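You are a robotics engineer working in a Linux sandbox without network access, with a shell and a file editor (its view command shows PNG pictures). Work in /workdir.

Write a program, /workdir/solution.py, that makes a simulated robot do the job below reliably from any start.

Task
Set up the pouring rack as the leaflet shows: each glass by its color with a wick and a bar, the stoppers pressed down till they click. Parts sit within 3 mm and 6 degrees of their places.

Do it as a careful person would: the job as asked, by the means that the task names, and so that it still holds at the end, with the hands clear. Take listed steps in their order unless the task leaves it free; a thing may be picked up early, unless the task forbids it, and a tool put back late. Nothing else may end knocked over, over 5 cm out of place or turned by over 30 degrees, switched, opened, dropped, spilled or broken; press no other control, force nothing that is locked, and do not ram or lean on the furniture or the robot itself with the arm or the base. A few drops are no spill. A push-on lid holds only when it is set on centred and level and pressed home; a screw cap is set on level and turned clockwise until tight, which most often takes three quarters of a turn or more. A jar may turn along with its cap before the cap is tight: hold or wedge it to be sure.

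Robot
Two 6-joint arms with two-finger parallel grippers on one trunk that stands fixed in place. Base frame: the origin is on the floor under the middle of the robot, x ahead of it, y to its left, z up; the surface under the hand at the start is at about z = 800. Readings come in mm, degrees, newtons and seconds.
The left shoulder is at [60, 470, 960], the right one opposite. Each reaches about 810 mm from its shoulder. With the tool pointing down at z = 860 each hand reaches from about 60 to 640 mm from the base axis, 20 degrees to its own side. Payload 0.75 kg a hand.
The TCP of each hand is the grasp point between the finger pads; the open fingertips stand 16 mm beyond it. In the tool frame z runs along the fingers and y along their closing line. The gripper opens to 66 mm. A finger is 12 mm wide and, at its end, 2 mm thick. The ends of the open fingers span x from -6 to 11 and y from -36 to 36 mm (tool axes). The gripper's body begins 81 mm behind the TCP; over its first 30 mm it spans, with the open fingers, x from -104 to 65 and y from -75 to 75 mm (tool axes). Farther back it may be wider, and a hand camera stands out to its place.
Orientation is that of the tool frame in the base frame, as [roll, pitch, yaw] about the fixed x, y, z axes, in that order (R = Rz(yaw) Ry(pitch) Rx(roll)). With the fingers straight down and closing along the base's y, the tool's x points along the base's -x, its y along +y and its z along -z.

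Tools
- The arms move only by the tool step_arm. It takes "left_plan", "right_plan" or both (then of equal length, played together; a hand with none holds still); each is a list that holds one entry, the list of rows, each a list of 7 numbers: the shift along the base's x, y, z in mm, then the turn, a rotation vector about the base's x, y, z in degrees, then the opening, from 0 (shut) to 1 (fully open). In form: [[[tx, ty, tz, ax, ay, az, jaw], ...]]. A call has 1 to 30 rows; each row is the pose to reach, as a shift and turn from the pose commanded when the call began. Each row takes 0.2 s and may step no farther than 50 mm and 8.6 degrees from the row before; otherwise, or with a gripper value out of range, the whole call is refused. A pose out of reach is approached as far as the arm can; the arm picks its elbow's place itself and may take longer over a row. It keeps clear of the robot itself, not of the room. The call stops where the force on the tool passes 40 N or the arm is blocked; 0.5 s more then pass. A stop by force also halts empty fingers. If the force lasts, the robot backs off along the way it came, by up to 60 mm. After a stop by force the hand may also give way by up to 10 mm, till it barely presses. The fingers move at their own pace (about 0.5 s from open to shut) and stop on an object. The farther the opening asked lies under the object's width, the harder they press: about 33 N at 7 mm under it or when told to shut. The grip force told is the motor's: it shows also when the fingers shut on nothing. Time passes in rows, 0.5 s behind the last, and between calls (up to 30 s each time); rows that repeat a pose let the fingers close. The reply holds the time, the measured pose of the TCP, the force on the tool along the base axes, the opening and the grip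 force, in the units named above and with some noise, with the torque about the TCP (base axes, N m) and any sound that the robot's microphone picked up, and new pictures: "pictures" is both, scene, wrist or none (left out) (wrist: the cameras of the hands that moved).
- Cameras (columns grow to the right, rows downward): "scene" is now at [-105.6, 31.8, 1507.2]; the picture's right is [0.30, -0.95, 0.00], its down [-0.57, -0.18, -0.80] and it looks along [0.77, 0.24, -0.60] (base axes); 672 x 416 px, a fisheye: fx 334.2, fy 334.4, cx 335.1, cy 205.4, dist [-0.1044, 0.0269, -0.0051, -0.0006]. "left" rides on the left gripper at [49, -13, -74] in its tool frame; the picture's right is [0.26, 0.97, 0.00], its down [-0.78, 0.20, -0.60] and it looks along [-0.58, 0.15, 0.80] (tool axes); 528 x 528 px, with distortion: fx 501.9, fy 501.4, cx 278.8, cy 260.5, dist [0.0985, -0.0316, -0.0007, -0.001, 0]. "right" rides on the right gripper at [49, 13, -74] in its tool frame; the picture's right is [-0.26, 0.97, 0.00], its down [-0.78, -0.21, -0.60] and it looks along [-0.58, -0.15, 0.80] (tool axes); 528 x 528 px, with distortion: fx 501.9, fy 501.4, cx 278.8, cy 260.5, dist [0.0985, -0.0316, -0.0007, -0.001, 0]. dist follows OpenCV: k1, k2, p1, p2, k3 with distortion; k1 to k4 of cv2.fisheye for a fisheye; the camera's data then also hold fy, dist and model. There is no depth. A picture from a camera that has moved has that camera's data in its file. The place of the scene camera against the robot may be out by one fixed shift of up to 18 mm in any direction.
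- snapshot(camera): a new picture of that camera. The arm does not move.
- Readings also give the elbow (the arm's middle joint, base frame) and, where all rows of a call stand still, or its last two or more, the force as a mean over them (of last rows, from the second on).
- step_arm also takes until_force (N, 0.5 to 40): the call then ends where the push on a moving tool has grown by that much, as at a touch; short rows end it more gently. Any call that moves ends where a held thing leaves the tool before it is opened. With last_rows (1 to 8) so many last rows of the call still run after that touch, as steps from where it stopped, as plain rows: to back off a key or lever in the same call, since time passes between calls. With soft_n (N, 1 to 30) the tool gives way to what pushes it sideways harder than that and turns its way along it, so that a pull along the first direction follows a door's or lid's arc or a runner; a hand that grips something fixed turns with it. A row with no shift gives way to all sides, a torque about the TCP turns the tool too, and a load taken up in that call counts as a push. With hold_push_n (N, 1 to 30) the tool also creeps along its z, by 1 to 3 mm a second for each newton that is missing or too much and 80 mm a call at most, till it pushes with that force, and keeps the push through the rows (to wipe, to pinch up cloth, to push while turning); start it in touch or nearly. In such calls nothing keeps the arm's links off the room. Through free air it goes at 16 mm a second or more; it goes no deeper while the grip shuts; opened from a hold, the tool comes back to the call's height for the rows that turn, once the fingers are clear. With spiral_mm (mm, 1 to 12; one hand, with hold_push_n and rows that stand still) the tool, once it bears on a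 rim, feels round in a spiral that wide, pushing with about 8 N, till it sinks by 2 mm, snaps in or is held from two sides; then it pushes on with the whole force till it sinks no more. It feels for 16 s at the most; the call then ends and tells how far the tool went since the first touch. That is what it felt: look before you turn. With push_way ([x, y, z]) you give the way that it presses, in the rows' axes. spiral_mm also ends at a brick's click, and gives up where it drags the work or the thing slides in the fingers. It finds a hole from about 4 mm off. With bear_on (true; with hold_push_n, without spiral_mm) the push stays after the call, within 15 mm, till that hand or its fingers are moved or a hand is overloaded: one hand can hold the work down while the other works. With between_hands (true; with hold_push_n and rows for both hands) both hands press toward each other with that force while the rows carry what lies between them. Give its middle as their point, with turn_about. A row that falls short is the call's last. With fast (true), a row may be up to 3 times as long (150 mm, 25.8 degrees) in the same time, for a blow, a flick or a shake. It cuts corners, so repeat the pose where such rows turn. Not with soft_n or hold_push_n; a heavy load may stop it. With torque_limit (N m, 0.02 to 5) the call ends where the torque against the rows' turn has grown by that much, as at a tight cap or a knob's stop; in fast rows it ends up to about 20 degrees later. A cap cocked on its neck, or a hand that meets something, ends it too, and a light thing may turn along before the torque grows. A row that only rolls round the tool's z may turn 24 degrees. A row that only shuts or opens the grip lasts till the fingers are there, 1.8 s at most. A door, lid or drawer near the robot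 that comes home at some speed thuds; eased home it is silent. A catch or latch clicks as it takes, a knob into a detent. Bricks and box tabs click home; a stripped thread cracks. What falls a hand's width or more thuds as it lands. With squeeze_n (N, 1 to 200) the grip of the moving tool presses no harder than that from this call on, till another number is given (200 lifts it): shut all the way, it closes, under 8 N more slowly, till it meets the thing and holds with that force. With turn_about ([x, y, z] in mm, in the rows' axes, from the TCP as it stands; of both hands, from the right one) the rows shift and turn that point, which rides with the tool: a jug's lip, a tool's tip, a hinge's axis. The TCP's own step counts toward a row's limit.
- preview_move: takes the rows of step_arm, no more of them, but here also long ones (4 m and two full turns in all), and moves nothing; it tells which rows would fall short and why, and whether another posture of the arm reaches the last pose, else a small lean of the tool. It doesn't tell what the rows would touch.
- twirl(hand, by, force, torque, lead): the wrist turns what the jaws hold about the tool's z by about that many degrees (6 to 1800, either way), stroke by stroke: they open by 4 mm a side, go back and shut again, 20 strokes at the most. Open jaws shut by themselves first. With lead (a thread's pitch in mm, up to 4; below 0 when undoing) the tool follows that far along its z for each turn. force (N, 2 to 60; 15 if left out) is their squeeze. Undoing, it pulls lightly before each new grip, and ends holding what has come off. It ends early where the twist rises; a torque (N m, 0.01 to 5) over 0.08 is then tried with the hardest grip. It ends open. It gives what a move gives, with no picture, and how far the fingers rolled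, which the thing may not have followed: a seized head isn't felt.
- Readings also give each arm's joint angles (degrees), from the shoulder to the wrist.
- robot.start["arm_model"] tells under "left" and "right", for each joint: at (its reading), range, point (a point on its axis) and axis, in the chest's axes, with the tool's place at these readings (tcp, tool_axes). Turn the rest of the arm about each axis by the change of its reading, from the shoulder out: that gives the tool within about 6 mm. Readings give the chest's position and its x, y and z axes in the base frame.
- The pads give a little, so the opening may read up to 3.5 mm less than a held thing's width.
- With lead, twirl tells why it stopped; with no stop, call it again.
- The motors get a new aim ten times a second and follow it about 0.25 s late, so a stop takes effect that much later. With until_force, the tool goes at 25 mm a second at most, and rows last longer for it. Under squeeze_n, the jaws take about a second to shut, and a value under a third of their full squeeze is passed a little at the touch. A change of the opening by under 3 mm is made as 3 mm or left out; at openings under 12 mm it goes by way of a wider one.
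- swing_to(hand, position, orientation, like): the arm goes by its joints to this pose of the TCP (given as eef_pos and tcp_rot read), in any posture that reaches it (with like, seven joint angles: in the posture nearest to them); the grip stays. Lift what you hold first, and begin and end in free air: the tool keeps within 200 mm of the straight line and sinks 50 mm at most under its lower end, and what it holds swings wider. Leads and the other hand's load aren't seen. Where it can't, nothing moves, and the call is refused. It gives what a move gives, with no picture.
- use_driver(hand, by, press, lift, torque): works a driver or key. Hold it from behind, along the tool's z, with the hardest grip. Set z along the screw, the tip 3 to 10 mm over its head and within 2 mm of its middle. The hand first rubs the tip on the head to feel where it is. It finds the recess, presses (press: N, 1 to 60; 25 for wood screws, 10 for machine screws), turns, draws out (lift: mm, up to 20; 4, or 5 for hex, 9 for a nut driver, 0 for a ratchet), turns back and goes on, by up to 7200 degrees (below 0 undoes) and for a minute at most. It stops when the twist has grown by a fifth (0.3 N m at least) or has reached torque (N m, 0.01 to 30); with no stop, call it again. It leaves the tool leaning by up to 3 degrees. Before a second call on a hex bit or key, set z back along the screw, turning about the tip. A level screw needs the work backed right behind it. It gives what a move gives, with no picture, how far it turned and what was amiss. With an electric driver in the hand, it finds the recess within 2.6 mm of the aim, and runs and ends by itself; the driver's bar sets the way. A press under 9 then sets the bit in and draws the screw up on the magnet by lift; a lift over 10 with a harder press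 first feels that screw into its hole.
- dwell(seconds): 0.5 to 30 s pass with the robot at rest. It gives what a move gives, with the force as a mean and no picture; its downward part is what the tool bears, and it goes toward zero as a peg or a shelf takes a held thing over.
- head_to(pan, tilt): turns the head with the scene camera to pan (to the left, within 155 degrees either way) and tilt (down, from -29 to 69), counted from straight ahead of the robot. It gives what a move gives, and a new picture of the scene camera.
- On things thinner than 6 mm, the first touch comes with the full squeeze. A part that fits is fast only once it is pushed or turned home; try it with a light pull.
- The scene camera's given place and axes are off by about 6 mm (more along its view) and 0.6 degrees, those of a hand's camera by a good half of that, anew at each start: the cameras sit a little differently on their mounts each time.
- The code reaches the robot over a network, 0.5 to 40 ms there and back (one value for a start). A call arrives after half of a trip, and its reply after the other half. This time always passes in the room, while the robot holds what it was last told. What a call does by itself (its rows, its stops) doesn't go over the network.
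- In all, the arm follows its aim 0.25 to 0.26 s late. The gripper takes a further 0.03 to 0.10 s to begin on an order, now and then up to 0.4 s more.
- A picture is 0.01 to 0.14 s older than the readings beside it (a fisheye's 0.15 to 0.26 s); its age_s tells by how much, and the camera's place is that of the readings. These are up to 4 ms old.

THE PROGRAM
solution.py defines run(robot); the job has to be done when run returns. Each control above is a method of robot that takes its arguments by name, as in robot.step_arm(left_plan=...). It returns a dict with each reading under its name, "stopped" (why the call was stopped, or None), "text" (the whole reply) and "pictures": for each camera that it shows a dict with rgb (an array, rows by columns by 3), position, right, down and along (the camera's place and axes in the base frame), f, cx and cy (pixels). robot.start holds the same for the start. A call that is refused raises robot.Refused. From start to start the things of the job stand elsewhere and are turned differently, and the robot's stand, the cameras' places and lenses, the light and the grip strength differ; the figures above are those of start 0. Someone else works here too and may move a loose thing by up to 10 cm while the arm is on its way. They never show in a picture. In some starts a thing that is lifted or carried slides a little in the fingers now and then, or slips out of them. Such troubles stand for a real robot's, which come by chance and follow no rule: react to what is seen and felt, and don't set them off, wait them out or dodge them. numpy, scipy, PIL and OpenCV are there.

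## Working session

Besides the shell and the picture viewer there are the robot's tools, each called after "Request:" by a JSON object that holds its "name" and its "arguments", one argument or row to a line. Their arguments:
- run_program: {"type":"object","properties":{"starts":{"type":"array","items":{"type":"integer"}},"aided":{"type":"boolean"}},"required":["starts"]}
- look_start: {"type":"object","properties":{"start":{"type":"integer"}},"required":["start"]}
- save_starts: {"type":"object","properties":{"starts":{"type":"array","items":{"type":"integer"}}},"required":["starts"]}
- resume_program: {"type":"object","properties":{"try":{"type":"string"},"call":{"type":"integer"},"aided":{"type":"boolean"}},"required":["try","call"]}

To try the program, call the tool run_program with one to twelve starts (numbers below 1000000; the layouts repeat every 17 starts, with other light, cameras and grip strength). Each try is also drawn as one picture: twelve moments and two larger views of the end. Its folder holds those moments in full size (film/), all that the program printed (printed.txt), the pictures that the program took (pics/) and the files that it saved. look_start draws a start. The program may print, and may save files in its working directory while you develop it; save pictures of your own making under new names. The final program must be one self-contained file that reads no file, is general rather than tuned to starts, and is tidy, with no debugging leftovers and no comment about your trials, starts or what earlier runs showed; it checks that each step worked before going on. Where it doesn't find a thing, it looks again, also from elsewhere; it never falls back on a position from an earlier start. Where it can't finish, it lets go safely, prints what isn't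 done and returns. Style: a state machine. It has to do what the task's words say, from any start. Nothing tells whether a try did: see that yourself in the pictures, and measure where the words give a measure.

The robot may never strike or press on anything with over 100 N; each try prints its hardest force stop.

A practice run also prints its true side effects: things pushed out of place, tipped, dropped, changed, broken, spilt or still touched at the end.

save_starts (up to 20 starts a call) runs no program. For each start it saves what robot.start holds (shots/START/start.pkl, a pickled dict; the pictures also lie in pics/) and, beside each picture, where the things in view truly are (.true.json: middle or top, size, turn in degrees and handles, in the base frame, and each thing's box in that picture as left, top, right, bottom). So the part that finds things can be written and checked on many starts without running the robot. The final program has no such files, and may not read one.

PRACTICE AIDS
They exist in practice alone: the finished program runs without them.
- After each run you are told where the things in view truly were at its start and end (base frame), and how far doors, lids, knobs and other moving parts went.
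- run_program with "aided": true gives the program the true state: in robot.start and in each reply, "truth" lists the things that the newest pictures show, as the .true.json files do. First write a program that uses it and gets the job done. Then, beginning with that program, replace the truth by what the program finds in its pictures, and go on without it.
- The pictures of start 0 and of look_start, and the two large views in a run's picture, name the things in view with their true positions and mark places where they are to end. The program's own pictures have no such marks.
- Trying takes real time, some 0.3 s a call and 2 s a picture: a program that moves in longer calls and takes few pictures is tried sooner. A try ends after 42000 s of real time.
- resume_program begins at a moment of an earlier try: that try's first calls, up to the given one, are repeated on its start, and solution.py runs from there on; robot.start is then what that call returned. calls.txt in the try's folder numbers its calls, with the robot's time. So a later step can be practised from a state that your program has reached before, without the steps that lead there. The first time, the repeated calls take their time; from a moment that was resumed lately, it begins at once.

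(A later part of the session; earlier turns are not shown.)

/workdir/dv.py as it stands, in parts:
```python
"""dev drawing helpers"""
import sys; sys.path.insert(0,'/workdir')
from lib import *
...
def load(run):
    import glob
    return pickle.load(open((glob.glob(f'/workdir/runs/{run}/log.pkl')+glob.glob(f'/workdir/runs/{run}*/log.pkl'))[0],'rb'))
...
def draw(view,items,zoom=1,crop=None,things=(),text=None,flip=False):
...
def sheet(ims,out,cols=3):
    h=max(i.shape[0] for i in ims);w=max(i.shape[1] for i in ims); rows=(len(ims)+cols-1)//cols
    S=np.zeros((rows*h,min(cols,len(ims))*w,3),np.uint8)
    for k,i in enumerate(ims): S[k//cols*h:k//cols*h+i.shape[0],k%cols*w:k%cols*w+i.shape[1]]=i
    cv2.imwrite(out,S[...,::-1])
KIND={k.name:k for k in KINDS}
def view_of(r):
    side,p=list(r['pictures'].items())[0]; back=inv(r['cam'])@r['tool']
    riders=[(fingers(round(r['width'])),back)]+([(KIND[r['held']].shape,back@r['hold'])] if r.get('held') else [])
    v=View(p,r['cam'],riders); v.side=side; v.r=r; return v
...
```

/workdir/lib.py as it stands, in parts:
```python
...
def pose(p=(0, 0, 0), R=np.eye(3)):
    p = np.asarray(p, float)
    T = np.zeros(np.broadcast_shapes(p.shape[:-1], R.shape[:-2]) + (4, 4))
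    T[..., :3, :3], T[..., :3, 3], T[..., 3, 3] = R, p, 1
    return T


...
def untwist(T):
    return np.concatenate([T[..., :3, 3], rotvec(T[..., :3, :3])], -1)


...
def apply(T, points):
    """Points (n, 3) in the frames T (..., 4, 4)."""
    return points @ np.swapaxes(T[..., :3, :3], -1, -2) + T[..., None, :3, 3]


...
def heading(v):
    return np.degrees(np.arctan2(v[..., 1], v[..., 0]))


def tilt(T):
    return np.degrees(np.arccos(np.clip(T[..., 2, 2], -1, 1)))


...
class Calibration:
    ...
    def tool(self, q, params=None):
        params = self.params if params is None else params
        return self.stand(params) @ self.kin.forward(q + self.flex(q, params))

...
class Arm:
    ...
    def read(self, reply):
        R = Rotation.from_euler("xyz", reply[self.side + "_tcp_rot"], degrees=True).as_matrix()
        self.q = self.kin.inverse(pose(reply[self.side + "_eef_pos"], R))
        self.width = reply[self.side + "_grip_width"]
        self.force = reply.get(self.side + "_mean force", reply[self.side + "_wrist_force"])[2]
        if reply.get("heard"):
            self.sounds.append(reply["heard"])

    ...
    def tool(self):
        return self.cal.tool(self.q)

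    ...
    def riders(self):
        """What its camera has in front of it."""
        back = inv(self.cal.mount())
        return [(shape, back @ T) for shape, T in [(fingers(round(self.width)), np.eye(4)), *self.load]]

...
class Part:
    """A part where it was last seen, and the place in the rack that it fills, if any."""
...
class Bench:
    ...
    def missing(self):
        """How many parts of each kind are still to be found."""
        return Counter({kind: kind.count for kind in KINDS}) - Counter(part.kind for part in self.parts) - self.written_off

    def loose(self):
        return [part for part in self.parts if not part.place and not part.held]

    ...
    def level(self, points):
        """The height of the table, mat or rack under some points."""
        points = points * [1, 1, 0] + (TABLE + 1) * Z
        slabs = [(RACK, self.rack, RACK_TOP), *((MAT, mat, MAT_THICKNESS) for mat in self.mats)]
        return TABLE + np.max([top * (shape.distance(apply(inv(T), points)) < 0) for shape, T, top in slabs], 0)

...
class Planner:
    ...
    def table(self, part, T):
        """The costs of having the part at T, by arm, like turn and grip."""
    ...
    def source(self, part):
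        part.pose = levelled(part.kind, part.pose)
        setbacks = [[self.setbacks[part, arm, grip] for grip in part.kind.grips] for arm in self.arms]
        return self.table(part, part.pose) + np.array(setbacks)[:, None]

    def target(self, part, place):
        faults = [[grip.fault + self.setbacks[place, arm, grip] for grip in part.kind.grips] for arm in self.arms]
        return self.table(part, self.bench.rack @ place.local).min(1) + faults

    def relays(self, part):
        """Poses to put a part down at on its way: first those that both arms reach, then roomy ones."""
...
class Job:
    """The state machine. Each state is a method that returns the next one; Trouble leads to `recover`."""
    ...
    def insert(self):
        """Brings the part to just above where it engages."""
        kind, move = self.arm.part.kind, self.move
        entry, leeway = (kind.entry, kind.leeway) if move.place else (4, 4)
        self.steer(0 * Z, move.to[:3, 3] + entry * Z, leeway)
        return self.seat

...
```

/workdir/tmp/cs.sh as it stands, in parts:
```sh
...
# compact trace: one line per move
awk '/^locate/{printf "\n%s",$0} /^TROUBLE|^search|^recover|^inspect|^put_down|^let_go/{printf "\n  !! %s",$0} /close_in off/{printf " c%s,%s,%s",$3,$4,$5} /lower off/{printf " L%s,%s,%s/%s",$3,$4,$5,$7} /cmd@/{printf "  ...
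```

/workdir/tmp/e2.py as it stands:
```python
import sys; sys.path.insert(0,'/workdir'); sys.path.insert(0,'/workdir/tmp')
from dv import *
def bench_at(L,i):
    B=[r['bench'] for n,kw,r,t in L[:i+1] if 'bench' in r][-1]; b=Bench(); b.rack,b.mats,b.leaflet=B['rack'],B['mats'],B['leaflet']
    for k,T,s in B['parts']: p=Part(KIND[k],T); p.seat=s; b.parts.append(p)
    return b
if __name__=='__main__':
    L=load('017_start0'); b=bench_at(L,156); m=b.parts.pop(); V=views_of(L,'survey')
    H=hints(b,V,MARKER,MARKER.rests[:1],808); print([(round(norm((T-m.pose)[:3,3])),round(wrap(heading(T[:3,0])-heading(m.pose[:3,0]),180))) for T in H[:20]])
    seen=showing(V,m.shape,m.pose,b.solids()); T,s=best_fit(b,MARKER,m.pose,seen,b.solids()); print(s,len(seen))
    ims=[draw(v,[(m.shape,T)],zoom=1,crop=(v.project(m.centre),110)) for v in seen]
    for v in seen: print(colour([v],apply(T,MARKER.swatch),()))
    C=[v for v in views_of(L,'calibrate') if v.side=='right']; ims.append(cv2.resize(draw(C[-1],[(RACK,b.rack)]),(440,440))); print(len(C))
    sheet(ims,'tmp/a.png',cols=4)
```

```bash
cd /workdir && export OMP_NUM_THREADS=1 OPENBLAS_NUM_THREADS=1 && cat > tmp/v.py <<'E'
"""v.py RUN a b [cols] [size]: the looks between calls a..b with the held part and fits drawn"""
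import sys; sys.path.insert(0,'/workdir')
from dv import *
L=load(sys.argv[1]); idx=[]
for tok in sys.argv[2].split(','):
    a,*b=tok.split('-'); idx+=range(int(a),int(b[0] if b else a)+1)
cols=int(sys.argv[3]) if len(sys.argv)>3 else 4; size=int(sys.argv[4]) if len(sys.argv)>4 else 380
ims=[]
for i in idx:
    n,kw,r,t=L[i]
    if 'cam' not in r: continue
    v=view_of(r); items=[]
    if r.get('held'): v.riders=v.riders[:1]; items.append((KIND[r['held']].shape,r['tool']@r['hold']))
    for name,T,m in r.get('fits',[])[-3:]:
        if name in KIND and name!=r.get('held'): items.append((KIND[name].shape,T))
    if len(sys.argv)>5 and sys.argv[5]=='raw': items=[]
    im=cv2.resize(draw(v,items),(size,size),interpolation=cv2.INTER_AREA); cv2.putText(im,f'{i} {t} w{r["width"]}',(4,14),0,.45,(255,255,0),1,cv2.LINE_AA); ims.append(im)
sheet(ims,'/workdir/tmp/a.png',cols=cols)
E
python3 tmp/v.py 019_start7 400-438 4 380; awk '/^locate@394/,/^put_down@431/' runs/019_start7/trace.txt
```

```text
locate@394 wick right lean 24 from [379.  71. 858.] tilt 0.0 to wick of the pink seat
     fit wick 2 0.90/0.88 [-0.1 0.4 -1.2 -0.1 0.5 -0.0]
pick@401
     fit wick 1 0.94/0.94 [0.2 -0.2 0.3 0.4 0.4 0.0]
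   close_in off [-0.5 0.7 1.1] rot [0.3 -0.1 0.3] F 1.47 q [ 57.  48.  48.   6.  63. 154.]
     fit wick 1 0.94/0.94 [-0.1 0.1 0.6 0.2 0.1 -0.0]
   hold@411 [0.2 -0.0 -0.6 0.1 0.1 0.1] w 1.5
carry@411
     fit wick 1 1.00/1.00 [-0.1 0.1 0.5 0.2 0.1 -0.0]
   hold@413 [0.2 -0.0 -0.5 0.1 0.2 0.1] w 1.5
     fit wick 1 1.00/1.00 [-0.1 0.1 0.5 0.2 0.1 -0.0]
   hold@415 [0.1 -0.0 -0.5 0.1 0.1 0.1] w 1.5
     fit glass 2 0.95/0.94 [-0.5 -0.2 0.2 -0.1 -0.0 0.0]
insert@415
   close_in off [-1.0 -0.2 -1.0] rot [-0.1 -0.1 0.2] F 1.73 q [ 38.  34.  69.  13.  60. 133.]
     fit wick 1 0.62/0.62 [1.4 4.6 -0.6 6.2 -1.8 0.0]
   hold@421 [-0.8 0.0 1.3 0.0 6.5 0.0] w 1.5
TROUBLE insert 421 the wick has slid in the fingers
recover@421
     fit wick 1 0.35/0.35 [2.0 6.9 -1.6 9.6 -2.8 -0.0]
     fit wick 1 0.39/0.39 [0.4 1.9 -0.5 3.2 -0.7 -0.0]
     fit wick 1 0.29/0.29 [0.1 0.5 7.9 3.2 -1.0 0.0]
   hold@423 [-0.8 0.0 1.3 0.0 6.5 0.0] w 1.5
TROUBLE recover 423 the wick is not seen in the fingers
recover@423
     fit wick 1 0.44/0.44 [2.8 4.5 -1.2 6.4 -3.7 0.3]
     fit wick 1 0.43/0.43 [1.8 1.2 -1.2 -1.3 -1.3 0.1]
     fit wick 1 0.51/0.51 [2.0 1.7 -3.6 -1.9 -1.3 0.1]
   hold@425 [0.9 0.1 5.7 -1.5 5.1 -0.9] w 1.5
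carry@425
     fit wick 1 0.12/0.12 [4.0 2.3 0.9 2.6 -4.5 -0.3]
     fit wick 1 0.13/0.13 [4.0 2.4 3.7 2.8 -4.8 -0.4]
     fit wick 1 0.12/0.12 [7.2 2.1 21.0 1.6 -3.0 -0.2]
   hold@430 [0.9 0.1 5.7 -1.5 5.1 -0.9] w 1.5
TROUBLE carry 430 the wick is not seen in the fingers
recover@430
put_down@431
```

View /workdir/tmp/a.png

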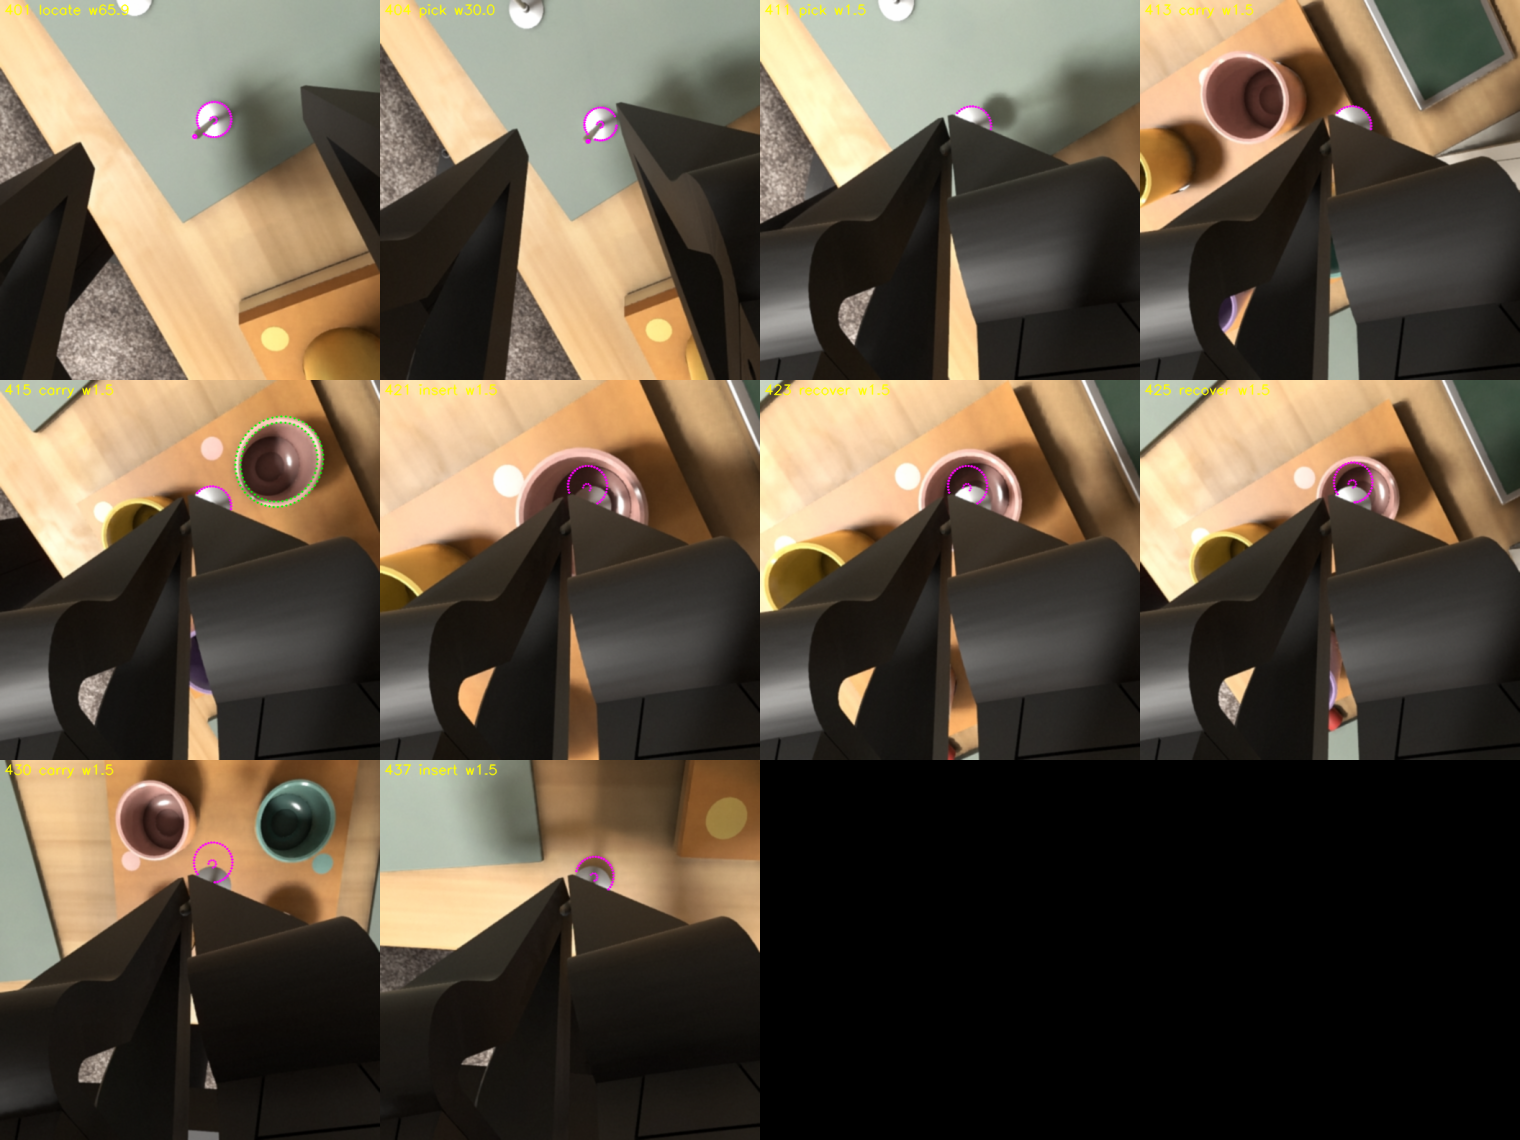

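```bash
cd /workdir && export OMP_NUM_THREADS=1 OPENBLAS_NUM_THREADS=1 && python3 tmp/v.py 019_start7 508-519,631-672,706-723 5 300; cp tmp/a.png tmp/b.png; python3 tmp/v.py 019_start13 648-662,689-704 4 380;  awk '/^locate@642/,/^put_down@663/' runs/019_start13/trace.txt | head -40; awk '/^locate@656/,/^recover@672/' runs/019_start7/trace.txt
```

```text
locate@642 stopper right lean 42 from [ 409. -280.  815.] tilt 91.0 to stopper of the pink seat
     fit stopper 2 0.73/0.69 [0.6 1.9 0.2 0.4 2.0 0.8]
pick@648
     fit stopper 1 0.98/0.98 [0.1 0.4 -0.2 0.6 0.0 -0.3]
   close_in off [-0.8 -0.4 0.3] rot [-0.0 -0.1 -0.2] F 1.69 q [   6.   26.  118.   66.   53. -138.]
     fit stopper 1 0.49/0.49 [0.6 -0.6 0.9 5.4 -0.0 0.1]
     fit stopper 1 0.43/0.43 [-0.1 0.8 0.4 9.4 0.2 -0.2]
     fit stopper 1 0.36/0.36 [0.2 -5.9 2.4 26.2 0.4 -0.2]
   hold@658 [0.0 0.0 0.0 0.0 -0.0 0.0] w 12.1
TROUBLE pick 658 the stopper is not seen in the fingers
recover@658
     fit stopper 1 0.41/0.41 [-0.3 0.2 0.5 8.3 0.2 -0.1]
     fit stopper 1 0.40/0.40 [-0.2 0.2 0.6 9.1 0.2 -0.2]
     fit stopper 1 0.46/0.46 [-0.4 -1.3 1.0 11.7 0.4 -0.5]
   hold@660 [0.0 0.0 0.0 0.0 -0.0 0.0] w 12.1
TROUBLE recover 660 the stopper is not seen in the fingers
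recover@660
     fit stopper 1 0.43/0.43 [0.2 0.0 0.7 8.3 0.1 0.1]
     fit stopper 1 0.46/0.46 [0.1 -0.7 1.0 9.5 0.2 -0.0]
     fit stopper 1 0.31/0.31 [-0.2 4.7 -3.5 51.4 0.9 -0.2]
   hold@662 [0.0 0.0 0.0 0.0 -0.0 0.0] w 12.1
TROUBLE recover 662 the stopper is not seen in the fingers
recover@662
put_down@663
locate@656 wick right lean -48 from [349.  50. 816.] tilt 93.0 to [330.   0. 800.]
     fit wick 2 0.82/0.81 [1.3 -0.1 -4.7 0.0 -3.8 -0.0]
pick@664
     fit wick 1 1.00/1.00 [0.1 -0.0 0.2 0.0 -0.1 -0.0]
   close_in off [-0.8 -3.6 -37.7] rot [0.0 -0.4 0.2] F 4.8 q [ 80.  50.  65. -58.  66. -82.]
TROUBLE pick 672 the fingers shut to 0.0 mm on the wick
recover@672
```

View /workdir/tmp/b.png

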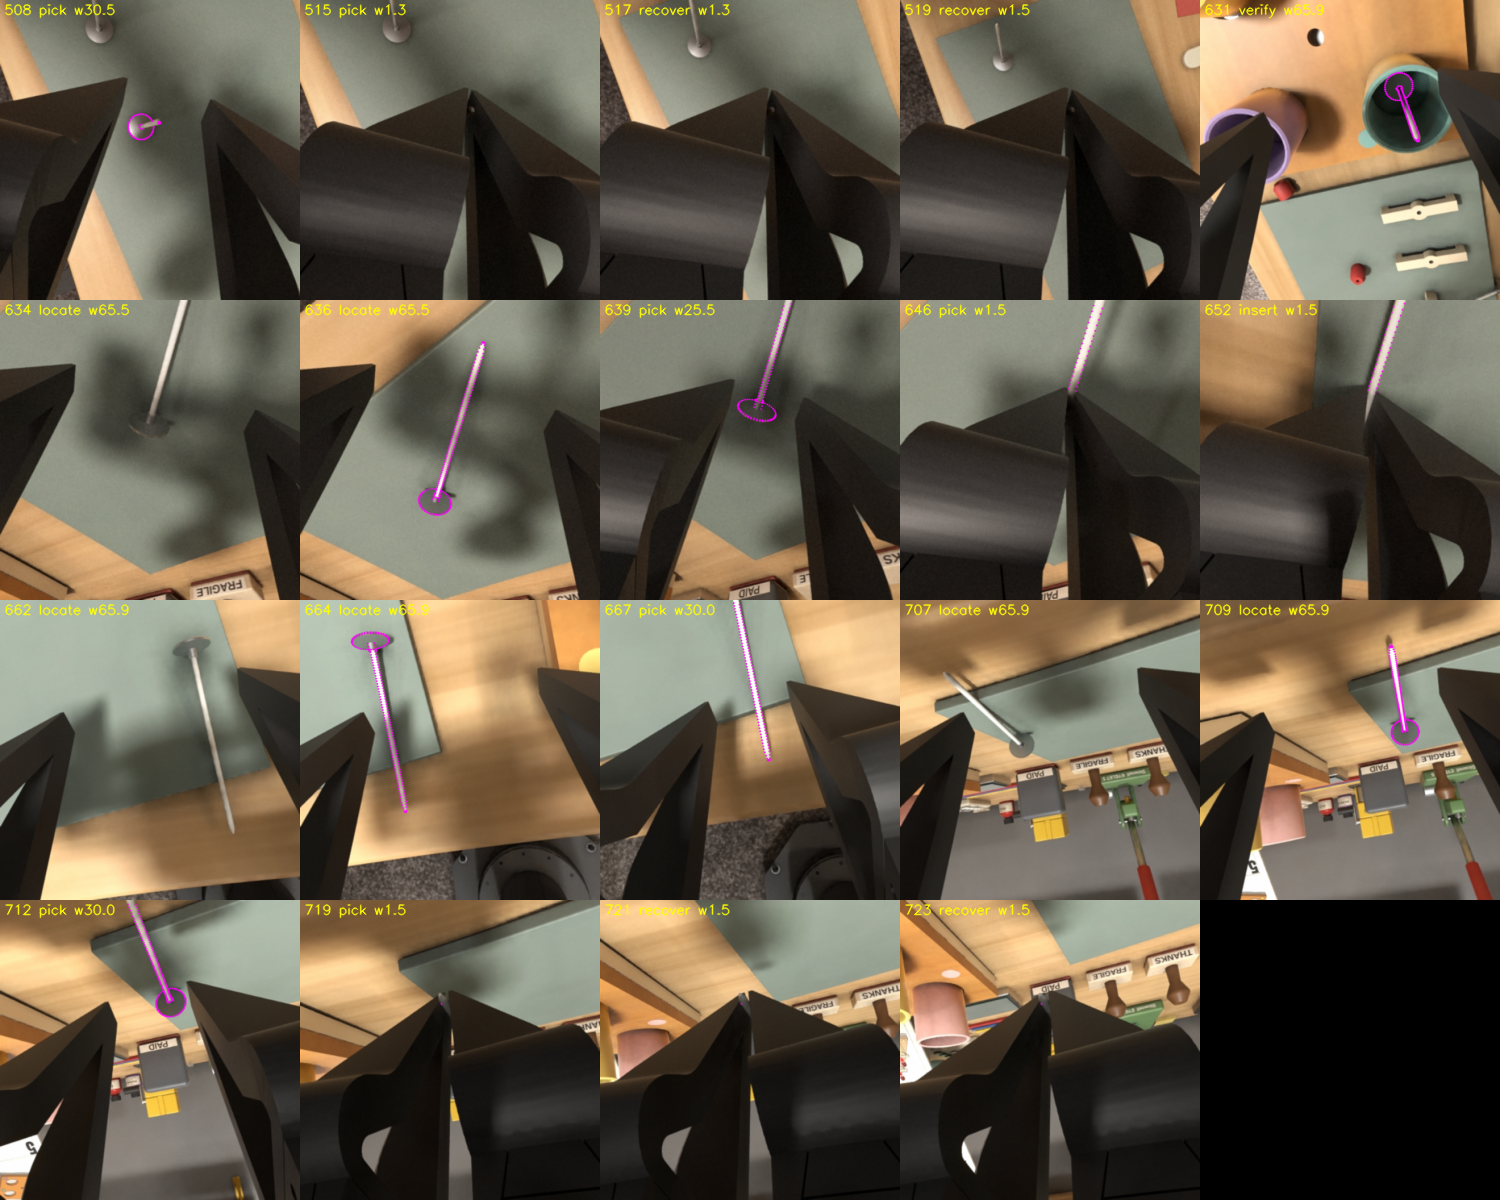

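View /workdir/tmp/a.png

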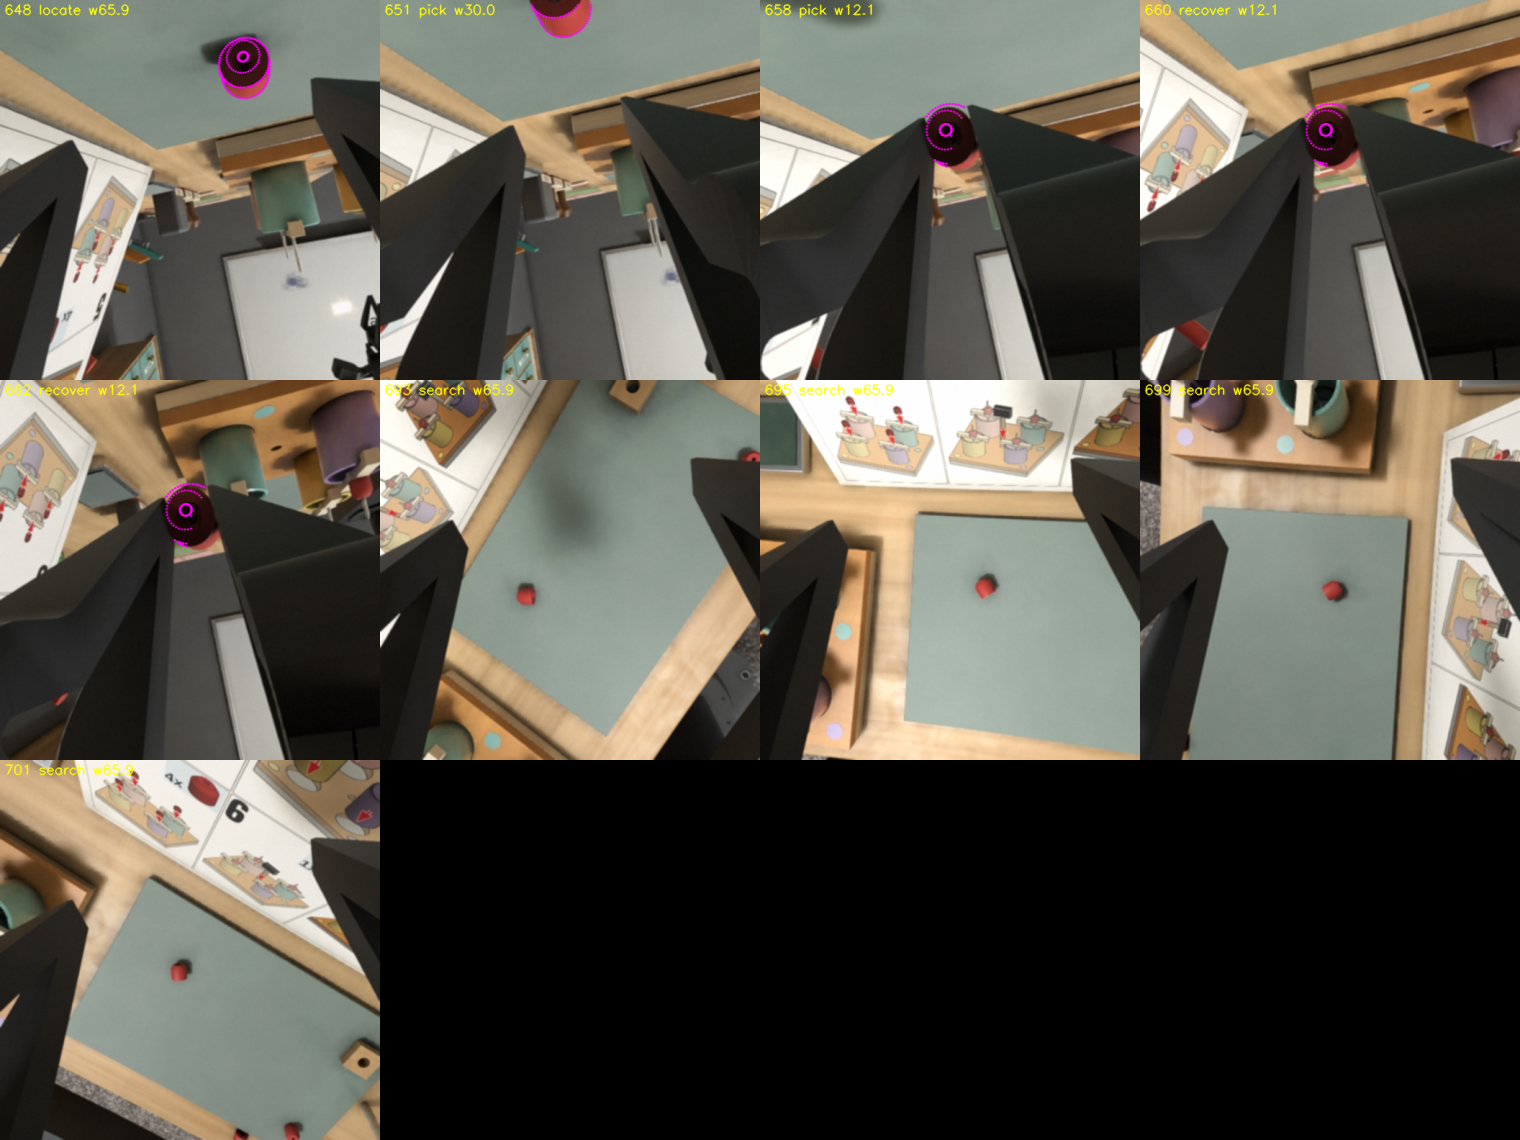

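```bash
cd /workdir && export OMP_NUM_THREADS=1 OPENBLAS_NUM_THREADS=1 && cat > tmp/st.py <<'E'
"""job_at(run,i): the Job as it stood after call i"""
import sys,os; sys.path.insert(0,'/workdir'); sys.path.insert(0,'/workdir/tmp')
from dv import *
from scipy.optimize import least_squares
class Fake:
    class Refused(Exception): pass
    def __init__(s,start): s.start=start
def cal_params(L,arm):
    for n,kw,r,t in L[::-1]:
        if 'cal' in r: return r['cal'][arm.side]
    rows=[]
    for n,kw,r,t in L:
        if r.get('side')==arm.side and t not in('overview','calibrate') and 'tool' in r:
            arm.read(r); rows.append((arm.q,r['tool']))
    q,T=map(np.array,zip(*rows[::3]))
    p=least_squares(lambda p:np.r_[untwist(inv(T)@arm.cal.tool(q,p)).ravel(),1e-3*p],np.zeros(24)).x
    r=[r for n,kw,r,t in L if 'cam' in r and arm.side in r['pictures'] and t!='calibrate'][-1]
    p[18:]=untwist(inv(arm.cal.nominal_mount)@inv(r['tool'])@r['cam']); return p
def job_at(L,i):
    J=Job(Fake(L[0][2])); b=J.bench
    for arm in J.arms:
        arm.cal.params=cal_params(L,arm)
        arm.read([r for n,kw,r,t in L[:i+1] if arm.side+'_eef_pos' in r][-1]); arm.sounds=[]
    J.arm=[a for a in J.arms if a.side==[r['side'] for n,kw,r,t in L[:i+1] if 'side' in r][-1]][0]
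    B=[r['bench'] for n,kw,r,t in L[:i+1] if 'bench' in r][-1]; b.rack,b.mats,b.leaflet=B['rack'],B['mats'],B['leaflet']
    for (k,T,s),placed in zip(B['parts'],B['placed']):
        p=Part(KIND[k],T); p.seat=s; b.parts.append(p)
        if placed:
            pl=min((pl for st in J.steps for pl in st if pl.kind is p.kind),key=lambda pl:norm((b.rack@pl.local-T)[:3,3])); pl.part=p; p.place=pl
    return J
E
cat > tmp/p1.py <<'E'
from st import *
for run in sys.argv[1:]:
    L=load(run); J=job_at(L,len(L)-1); b=J.bench; P=J.planner
    places=next(filter(None,([p for p in st if not p.part] for st in J.steps)))
    print(run,[str(p) for p in places],b.missing(),'rack',b.rack[:3,3])
    for p in b.loose(): print('   ',p,p.pose[:3,3].round(),'tilt',tilt(p.pose).round(),'yaw',heading(p.pose[:3,0]).round())
    for p in b.loose():
        if p.kind is places[0].kind:
            s=P.source(p); print(' source',s.min(1).round(1))
            for pl in places: print(' target',P.target(p,pl).round(1))
            for T in P.relays(p): print('   relay',T[:3,3],round(tilt(T)),P.table(p,T).min((1,2)).round(1))
E
python3 tmp/p1.py 019_start2 019_start4 019_start7 2>&1 | cut -c1-200 | awk '/relay/{n++; if(n>14) next} /^019/{n=0} {print}'
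```

```text
019_start2 ['bar of the pink seat'] Counter() rack [387.2   31.54 800.  ]
    bar [ 441. -385.  805.] tilt 0.0 yaw 8.0
    stopper [ 345. -206.  808.] tilt 1.0 yaw -0.0
    stopper [ 296. -246.  807.] tilt 1.0 yaw -0.0
    stopper [ 306. -351.  808.] tilt 1.0 yaw -0.0
    stopper [ 308. -426.  808.] tilt 1.0 yaw -0.0
    marker [ 394. -248.  808.] tilt 0.0 yaw 37.0
 source [[inf inf inf inf inf inf inf inf inf inf inf inf]
 [inf inf inf inf inf inf inf inf inf inf inf inf]]
 target [[2.7 1.5 1.  1.1 1.4 2.4 inf inf inf inf inf inf]
 [inf inf 1.1 1.1 1.5 2.7 inf inf inf inf inf inf]]
   relay [350. 210. 808.] 0 [0.8 inf]
   relay [350. 210. 808.] 0 [0.8 inf]
   relay [350. 210. 808.] 0 [0.8 inf]
   relay [350. 210. 808.] 0 [0.8 inf]
   relay [390. 210. 808.] 0 [0.8 inf]
   relay [390. 210. 808.] 0 [0.8 inf]
   relay [390. 210. 808.] 0 [0.8 inf]
   relay [390. 210. 808.] 0 [0.8 inf]
   relay [ 430. -170.  808.] 0 [inf 0.8]
   relay [ 430. -170.  808.] 0 [inf 0.8]
   relay [ 430. -170.  808.] 0 [inf 0.9]
   relay [ 430. -170.  808.] 0 [inf 0.8]
   relay [340. 250. 808.] 0 [0.8 inf]
   relay [340. 250. 808.] 0 [0.8 inf]
019_start4 ['stopper of the yellow seat'] Counter() rack [ 438.89 -142.97  800.  ]
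    stopper [ 323. -350.  798.] tilt 1.0 yaw -0.0
    marker [ 398. -443.  808.] tilt 1.0 yaw 141.0
 source [[inf inf inf inf inf inf inf inf inf inf inf inf inf inf inf inf inf inf inf inf inf inf inf]
 [inf inf inf inf inf inf inf inf inf inf inf inf inf inf inf inf inf inf inf inf inf inf inf]]
 target [[9.3 5.8 inf inf inf 1.4 1.3 1.5 2.3 inf inf inf inf inf inf inf inf inf inf inf inf inf inf]
 [9.5 5.8 3.4 1.8 1.1 1.  1.4 1.7 2.5 inf inf inf inf inf inf inf inf inf inf inf inf inf inf]]
   relay [350.  10. 808.] 0 [0.8 0.9]
   relay [390.  10. 808.] 0 [0.9 1.1]
   relay [340.  50. 808.] 0 [0.8 1.1]
   relay [430.  10. 808.] 0 [0.9 1.2]
   relay [ 500. -380.  808.] 0 [inf 0.8]
   relay [ 470. -360.  808.] 0 [inf 0.8]
   relay [ 460. -320.  808.] 0 [inf 0.8]
   relay [ 360. -570.  808.] 0 [inf 0.8]
019_start7 ['wick of the pink seat'] Counter() rack [ 427.64 -140.25  800.  ]
    bar [ 465. -306.  808.] tilt 0.0 yaw -1.0
    bar [ 464. -365.  808.] tilt 1.0 yaw -1.0
    bar [ 519. -526.  806.] tilt 9.0 yaw 102.0
    bar [ 444. -450.  807.] tilt 3.0 yaw 71.0
    stopper [ 388. -370.  809.] tilt 0.0 yaw 0.0
    stopper [ 304. -490.  800.] tilt 5.0 yaw -0.0
    stopper [ 323. -538.  808.] tilt 3.0 yaw 0.0
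    stopper [ 349. -264.  807.] tilt 88.0 yaw 94.0
    marker [ 400. -558.  808.] tilt 0.0 yaw 53.0
    wick [ 553. -220.  803.] tilt 92.0 yaw -91.0
 source [[inf inf inf inf inf inf inf inf inf inf inf inf inf]
 [inf inf inf inf inf inf inf inf inf inf inf inf inf]]
 target [[16.2  inf  inf  inf  inf  inf  inf 13.1 19.   inf  inf  inf  inf]
 [16.3  6.3  1.7  inf  1.3  4.1  8.6 12.3 18.9  inf  inf  inf  inf]]
   relay [330.   0. 800.] 0 [0.1 0.1]
   relay [280.72   0.   810.14] 95 [0.5 0.6]
   relay [295.15 -34.85 810.14] 95 [0.6 0.7]
   relay [330.   -49.28 810.14] 95 [0.7 0.7]
   relay [364.85 -34.85 810.14] 95 [2.1 1.8]
   relay [379.28  -0.   810.14] 95 [1.  1.1]
   relay [364.85  34.85 810.14] 95 [inf inf]
   relay [330.    49.28 810.14] 95 [inf inf]
   relay [295.15  34.85 810.14] 95 [1.3 1.3]
   relay [370.   0. 800.] 0 [0.1 0.1]
   relay [320.72   0.   810.14] 95 [1.5 1.7]
   relay [335.15 -34.85 810.14] 95 [1.5 2.6]
   relay [370.   -49.28 810.14] 95 [1.4 inf]
   relay [404.85 -34.85 810.14] 95 [1.6 1.9]
```

```bash
cd /workdir && export OMP_NUM_THREADS=1 OPENBLAS_NUM_THREADS=1 && cat > tmp/p2.py <<'E'
from st import *
from e2 import bench_at
for run in sys.argv[1:]:
    L=load(run); out=[]
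    for i,(n,kw,r,t) in enumerate(L):
        if t=='pick' and r.get('fits') and not r.get('held'):
            name,T,m=r['fits'][0]; b=bench_at(L,i); p=min((p for p in b.parts if p.kind.name==name),key=lambda p:norm((p.pose-T)[:3,3]))
            sk=apply(p.pose,p.shape.skin); out.append('%s%.1f'%(name[0],(sk[:,2]-b.level(sk)).min()))
    print(run,' '.join(out), 'mats',[m[2,3].round(1) for m in b.mats])
L=load('019_start2'); last=None
for i,(n,kw,r,t) in enumerate(L):
    if 'bench' in r:
        for k,T,s in r['bench']['parts']:
            if k=='bar' and norm(T[:2,3]-[441,-385])<20 and (last is None or norm(last-T)>0): print(i,t,T[:3,3]); last=T
E
python3 tmp/p2.py 019_start{1,2,4,6,7,13}
```

```text
019_start1 g1.6 g2.0 g1.9 g1.6 w0.4 w1.0 w1.3 w0.7 b-1.0 b-0.6 b-0.9 b-0.8 s-0.6 s0.2 s-1.0 s-0.0 m-1.4 mats [np.float64(799.4), np.float64(799.3)]
019_start2 g1.0 g1.2 g1.4 g1.3 w0.9 w1.1 w1.1 w1.7 b-1.2 b-1.0 b-1.5 mats [np.float64(799.9), np.float64(799.3)]
019_start4 g2.0 g1.8 g1.8 g1.5 w0.8 w0.7 w-0.2 w1.3 w1.4 w1.1 b-1.0 b-1.3 b-0.7 b-1.0 b-0.8 b46.8 s-0.1 s-0.2 s-0.4 mats [np.float64(799.2), np.float64(798.6)]
019_start6 g1.7 g1.7 g1.5 g1.7 w2.3 w1.3 w0.9 w0.5 w0.2 b-1.0 b-0.7 b-1.0 b-0.9 b-0.6 s-0.8 s-0.6 s-0.5 s-1.7 s-0.9 m-0.2 mats [np.float64(800.4), np.float64(799.4)]
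019_start7 g1.9 g2.0 g1.9 g1.4 g1.9 g1.5 g1.6 w-0.6 w1.2 w1.2 w2.4 w1.5 w-0.5 w-1.4 w-0.8 w-0.7 w-1.0 w-0.7 mats [np.float64(800.0), np.float64(799.3)]
019_start13 g1.8 g1.8 g1.7 g1.7 w0.5 w1.8 w1.1 w0.3 b-0.5 b-0.4 b-0.5 b-0.9 s0.6 s-4.2 s-0.4 s-0.8 s-0.3 s0.2 s-0.9 s-0.3 m-0.0 mats [np.float64(798.9), np.float64(799.7)]
100 survey [ 440.86 -384.77  805.08]
```

```bash
cd /workdir && for s in 1 2 4 6 7 13; do echo == $s; grep -E "^locate|hold@" runs/019_start$s/trace.txt | sed 's/locate@\([0-9]*\) \(.*\) from.*/\n\1 \2/; s/   hold@[0-9]* //; s/[][]//g' | awk '/lean/{printf "\n%s:",$0; n=0; next} NF>5{ if(n==0||($1-a)^2+($3-c)^2>0.5||($5-e)^2>3) printf " (%s %s %s | %s %s %s)",$1,$2,$3,$4,$5,$6; a=$1;c=$3;e=$5;n++}' | grep -E "\).*\(" ; done
```

```text
== 1
227 purple glass left lean 24: (0.5 0.1 -0.1 | -0.1 -0.1 -0.1) (0.3 0.1 0.6 | -0.0 2.7 -0.0)
307 wick left lean 0: (0.9 0.1 -0.9 | -0.0 -0.3 -0.0) (1.1 -0.1 -0.5 | -0.2 -0.6 -0.0)
341 wick right lean -15: (-0.0 0.2 -0.3 | -0.1 0.1 0.0) (-0.9 0.2 0.5 | 0.1 0.7 -0.0)
411 bar right lean 24: (-0.3 0.0 0.6 | -0.4 0.1 0.2) (0.3 0.1 -0.1 | -0.3 -1.1 -0.1)
540 bar right lean 24: (-0.3 0.1 0.4 | 0.1 -0.9 0.1) (0.1 0.1 0.4 | -0.0 -3.0 -0.0)
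683 stopper right lean 12: (-0.1 -0.2 0.9 | -0.4 -0.7 -0.2) (-0.3 -0.2 1.2 | -0.3 -0.3 -0.2)
771 marker right lean 0: (-0.2 0.1 0.5 | 0.1 0.6 0.4) (-0.3 -0.0 1.8 | -0.0 0.5 0.4) (-0.5 -0.0 0.2 | -0.1 1.2 0.3) (-0.3 0.0 1.8 | 0.1 0.5 0.3) (-0.6 -0.1 0.5 | -0.2 1.4 0.5)
== 2
238 wick left lean 12: (-1.2 -0.1 -0.4 | -0.1 1.0 -0.0) (-0.2 -0.2 -1.2 | -0.2 0.6 -0.0)
277 wick left lean 0: (1.3 0.1 -0.1 | -0.0 -0.6 -0.0) (1.9 -0.2 -1.3 | -0.1 -0.7 -0.0) (1.8 -0.2 -0.3 | -0.2 -0.8 -0.0) (0.9 -0.2 -1.0 | -0.1 -0.2 0.0)
318 wick left lean 0: (0.1 0.1 0.1 | -0.0 -0.6 -0.0) (0.6 -0.2 -0.6 | -0.2 -0.8 0.0)
436 bar right lean 24: (-2.0 -0.0 0.8 | 0.5 2.3 -0.0) (-1.5 -0.2 0.1 | 0.2 1.1 0.0) (-2.1 -0.2 1.0 | 0.1 2.9 0.2)
476 bar right lean 12: (0.1 -0.2 1.2 | -0.3 1.4 0.6) (0.3 -0.2 0.9 | -0.5 -0.4 0.2)
== 4
159 purple glass left lean -48: (1.1 0.4 -1.5 | 0.4 3.6 -0.6) (0.6 0.4 -2.3 | 0.3 3.1 -0.4) (0.0 0.0 -3.9 | 0.0 2.3 -0.1) (0.5 0.4 -2.2 | 0.2 3.2 -0.3)
265 wick right lean 12: (-0.4 0.2 0.5 | 0.1 -0.7 0.0) (-1.2 0.1 0.2 | 0.1 -0.2 0.0) (-2.4 0.3 0.3 | 0.2 0.5 0.0)
367 wick right lean 12: (-0.3 0.1 -0.2 | 0.0 0.1 0.0) (1.3 -0.1 -0.1 | -0.0 -0.9 -0.0)
428 wick right lean 12: (-0.1 -0.0 -1.1 | -0.0 0.2 -0.0) (1.0 -0.1 -0.2 | -0.0 -0.7 -0.0) (1.4 -0.1 -0.6 | -0.1 -0.7 -0.0)
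540 bar right lean 24: (0.5 -0.3 0.6 | -0.8 -1.7 0.1) (0.6 -0.1 0.9 | 0.6 -6.9 -0.8) (0.6 0.0 -0.7 | -0.4 -0.9 0.3) (0.9 -0.3 0.9 | -0.4 -3.3 0.1) (0.5 0.0 -0.3 | -0.1 -0.8 0.4)
592 bar right lean 24: (-0.1 -0.0 0.5 | 0.1 -0.9 0.4) (-0.0 0.1 -0.3 | -0.0 -0.7 0.0)
771 stopper right lean 12: (0.2 -0.2 1.2 | -0.3 -0.0 -0.1) (0.6 -0.0 0.3 | 0.1 0.8 0.0) (0.3 -0.2 1.0 | -0.4 0.1 -0.2)
821 stopper right lean -90: (-4.3 0.1 0.5 | -0.0 9.8 -0.1) (-3.9 0.2 -0.1 | -0.0 9.1 -0.3)
== 6
267 wick left lean 24: (-0.1 0.0 0.2 | -0.1 0.2 -0.0) (-0.3 0.0 0.8 | -0.1 0.2 -0.1)
313 wick right lean 24: (0.2 0.0 -0.5 | -0.0 -0.6 -0.0) (-0.0 0.0 0.3 | 0.0 -0.7 0.0)
351 wick left lean 12: (1.0 0.0 -0.0 | -0.1 -0.3 -0.0) (0.9 -0.1 -1.1 | -0.1 0.0 -0.0) (0.7 -0.1 -0.4 | -0.2 -0.1 -0.1)
541 bar right lean 12: (-0.2 -0.1 -1.0 | -0.2 -0.9 -0.2) (-0.7 -0.3 0.1 | -0.2 1.4 0.2)
650 stopper right lean 12: (0.0 -0.4 -0.8 | -0.4 -0.8 -0.2) (0.1 -0.3 -1.0 | -0.2 0.6 -0.1)
699 stopper right lean 24: (0.0 -0.1 0.2 | -0.0 0.8 -0.1) (0.8 0.1 -1.0 | 0.2 -0.7 0.1) (0.1 -0.1 0.2 | -0.1 0.4 -0.1) (0.5 -0.0 -0.4 | 0.2 0.2 0.1)
803 stopper right lean 90: (-1.5 0.0 3.1 | -0.0 -3.9 0.0) (-1.3 0.3 0.8 | -0.0 -0.4 0.1) (-1.9 0.3 2.2 | -0.0 -0.2 -0.0)
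837 stopper right lean 42: (-2.1 0.2 -0.2 | -0.0 1.5 0.0) (-2.5 0.0 0.6 | 0.0 1.4 0.0)
== 7
394 wick right lean 24: (0.2 -0.0 -0.6 | 0.1 0.1 0.1) (-0.8 0.0 1.3 | 0.0 6.5 0.0) (0.9 0.1 5.7 | -1.5 5.1 -0.9) (0.7 0.0 6.1 | -1.0 0.8 -0.7) (0.7 -0.1 5.3 | 0.2 -1.6 -0.0)
595 wick right lean 12: (-1.5 0.1 -1.5 | 0.1 0.5 0.0) (-0.7 0.1 -1.2 | 0.1 0.1 0.0)
631 wick left lean 90: (0.2 0.2 -0.4 | -0.0 -1.0 0.1) (-0.3 0.1 -1.3 | -0.0 1.8 -0.2)
674 wick left lean -90: (-0.7 0.1 -0.3 | -0.0 2.4 -0.2) (0.3 0.1 -0.5 | -0.0 -0.8 0.4)
804 wick right lean 0: (0.2 0.1 -1.1 | 0.1 0.1 -0.0) (1.0 -0.1 -0.2 | 0.1 -0.5 0.0) (0.9 0.0 -0.8 | 0.1 -0.4 -0.0)
== 13
239 wick left lean 12: (4.7 0.3 -0.5 | 0.2 -2.8 0.1) (0.8 -0.1 -0.8 | -0.0 -0.4 -0.0) (1.1 -0.1 -1.9 | 0.0 -0.4 0.0)
346 wick left lean 12: (0.2 -0.1 -1.5 | 0.1 0.3 0.0) (0.8 0.0 -2.4 | 0.1 0.2 0.0) (0.5 -0.0 -1.3 | -0.0 -0.0 -0.0)
429 bar right lean 24: (-0.4 -0.2 -0.2 | -0.1 1.5 -0.7) (0.7 -0.3 -0.2 | -0.2 -3.3 -0.0)
475 bar right lean 24: (-1.1 -0.1 -0.1 | -0.1 1.9 -0.4) (-0.7 -0.1 -0.7 | -0.3 0.8 -0.5)
850 stopper right lean 52: (-1.1 0.0 1.1 | -0.0 -0.9 -0.0) (-1.4 -0.1 1.4 | 0.1 -0.3 0.1)
896 marker right lean 0: (-0.8 -0.0 1.1 | 0.7 0.3 0.1) (-0.7 0.1 4.4 | 0.3 0.6 -0.2) (1.0 0.0 1.6 | 0.1 0.0 1.0) (-0.8 -0.0 4.7 | 0.1 0.7 -0.0) (0.3 -0.0 3.4 | 0.2 -0.3 0.6) (-0.8 -0.0 4.7 | 0.1 0.7 -0.0)
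```

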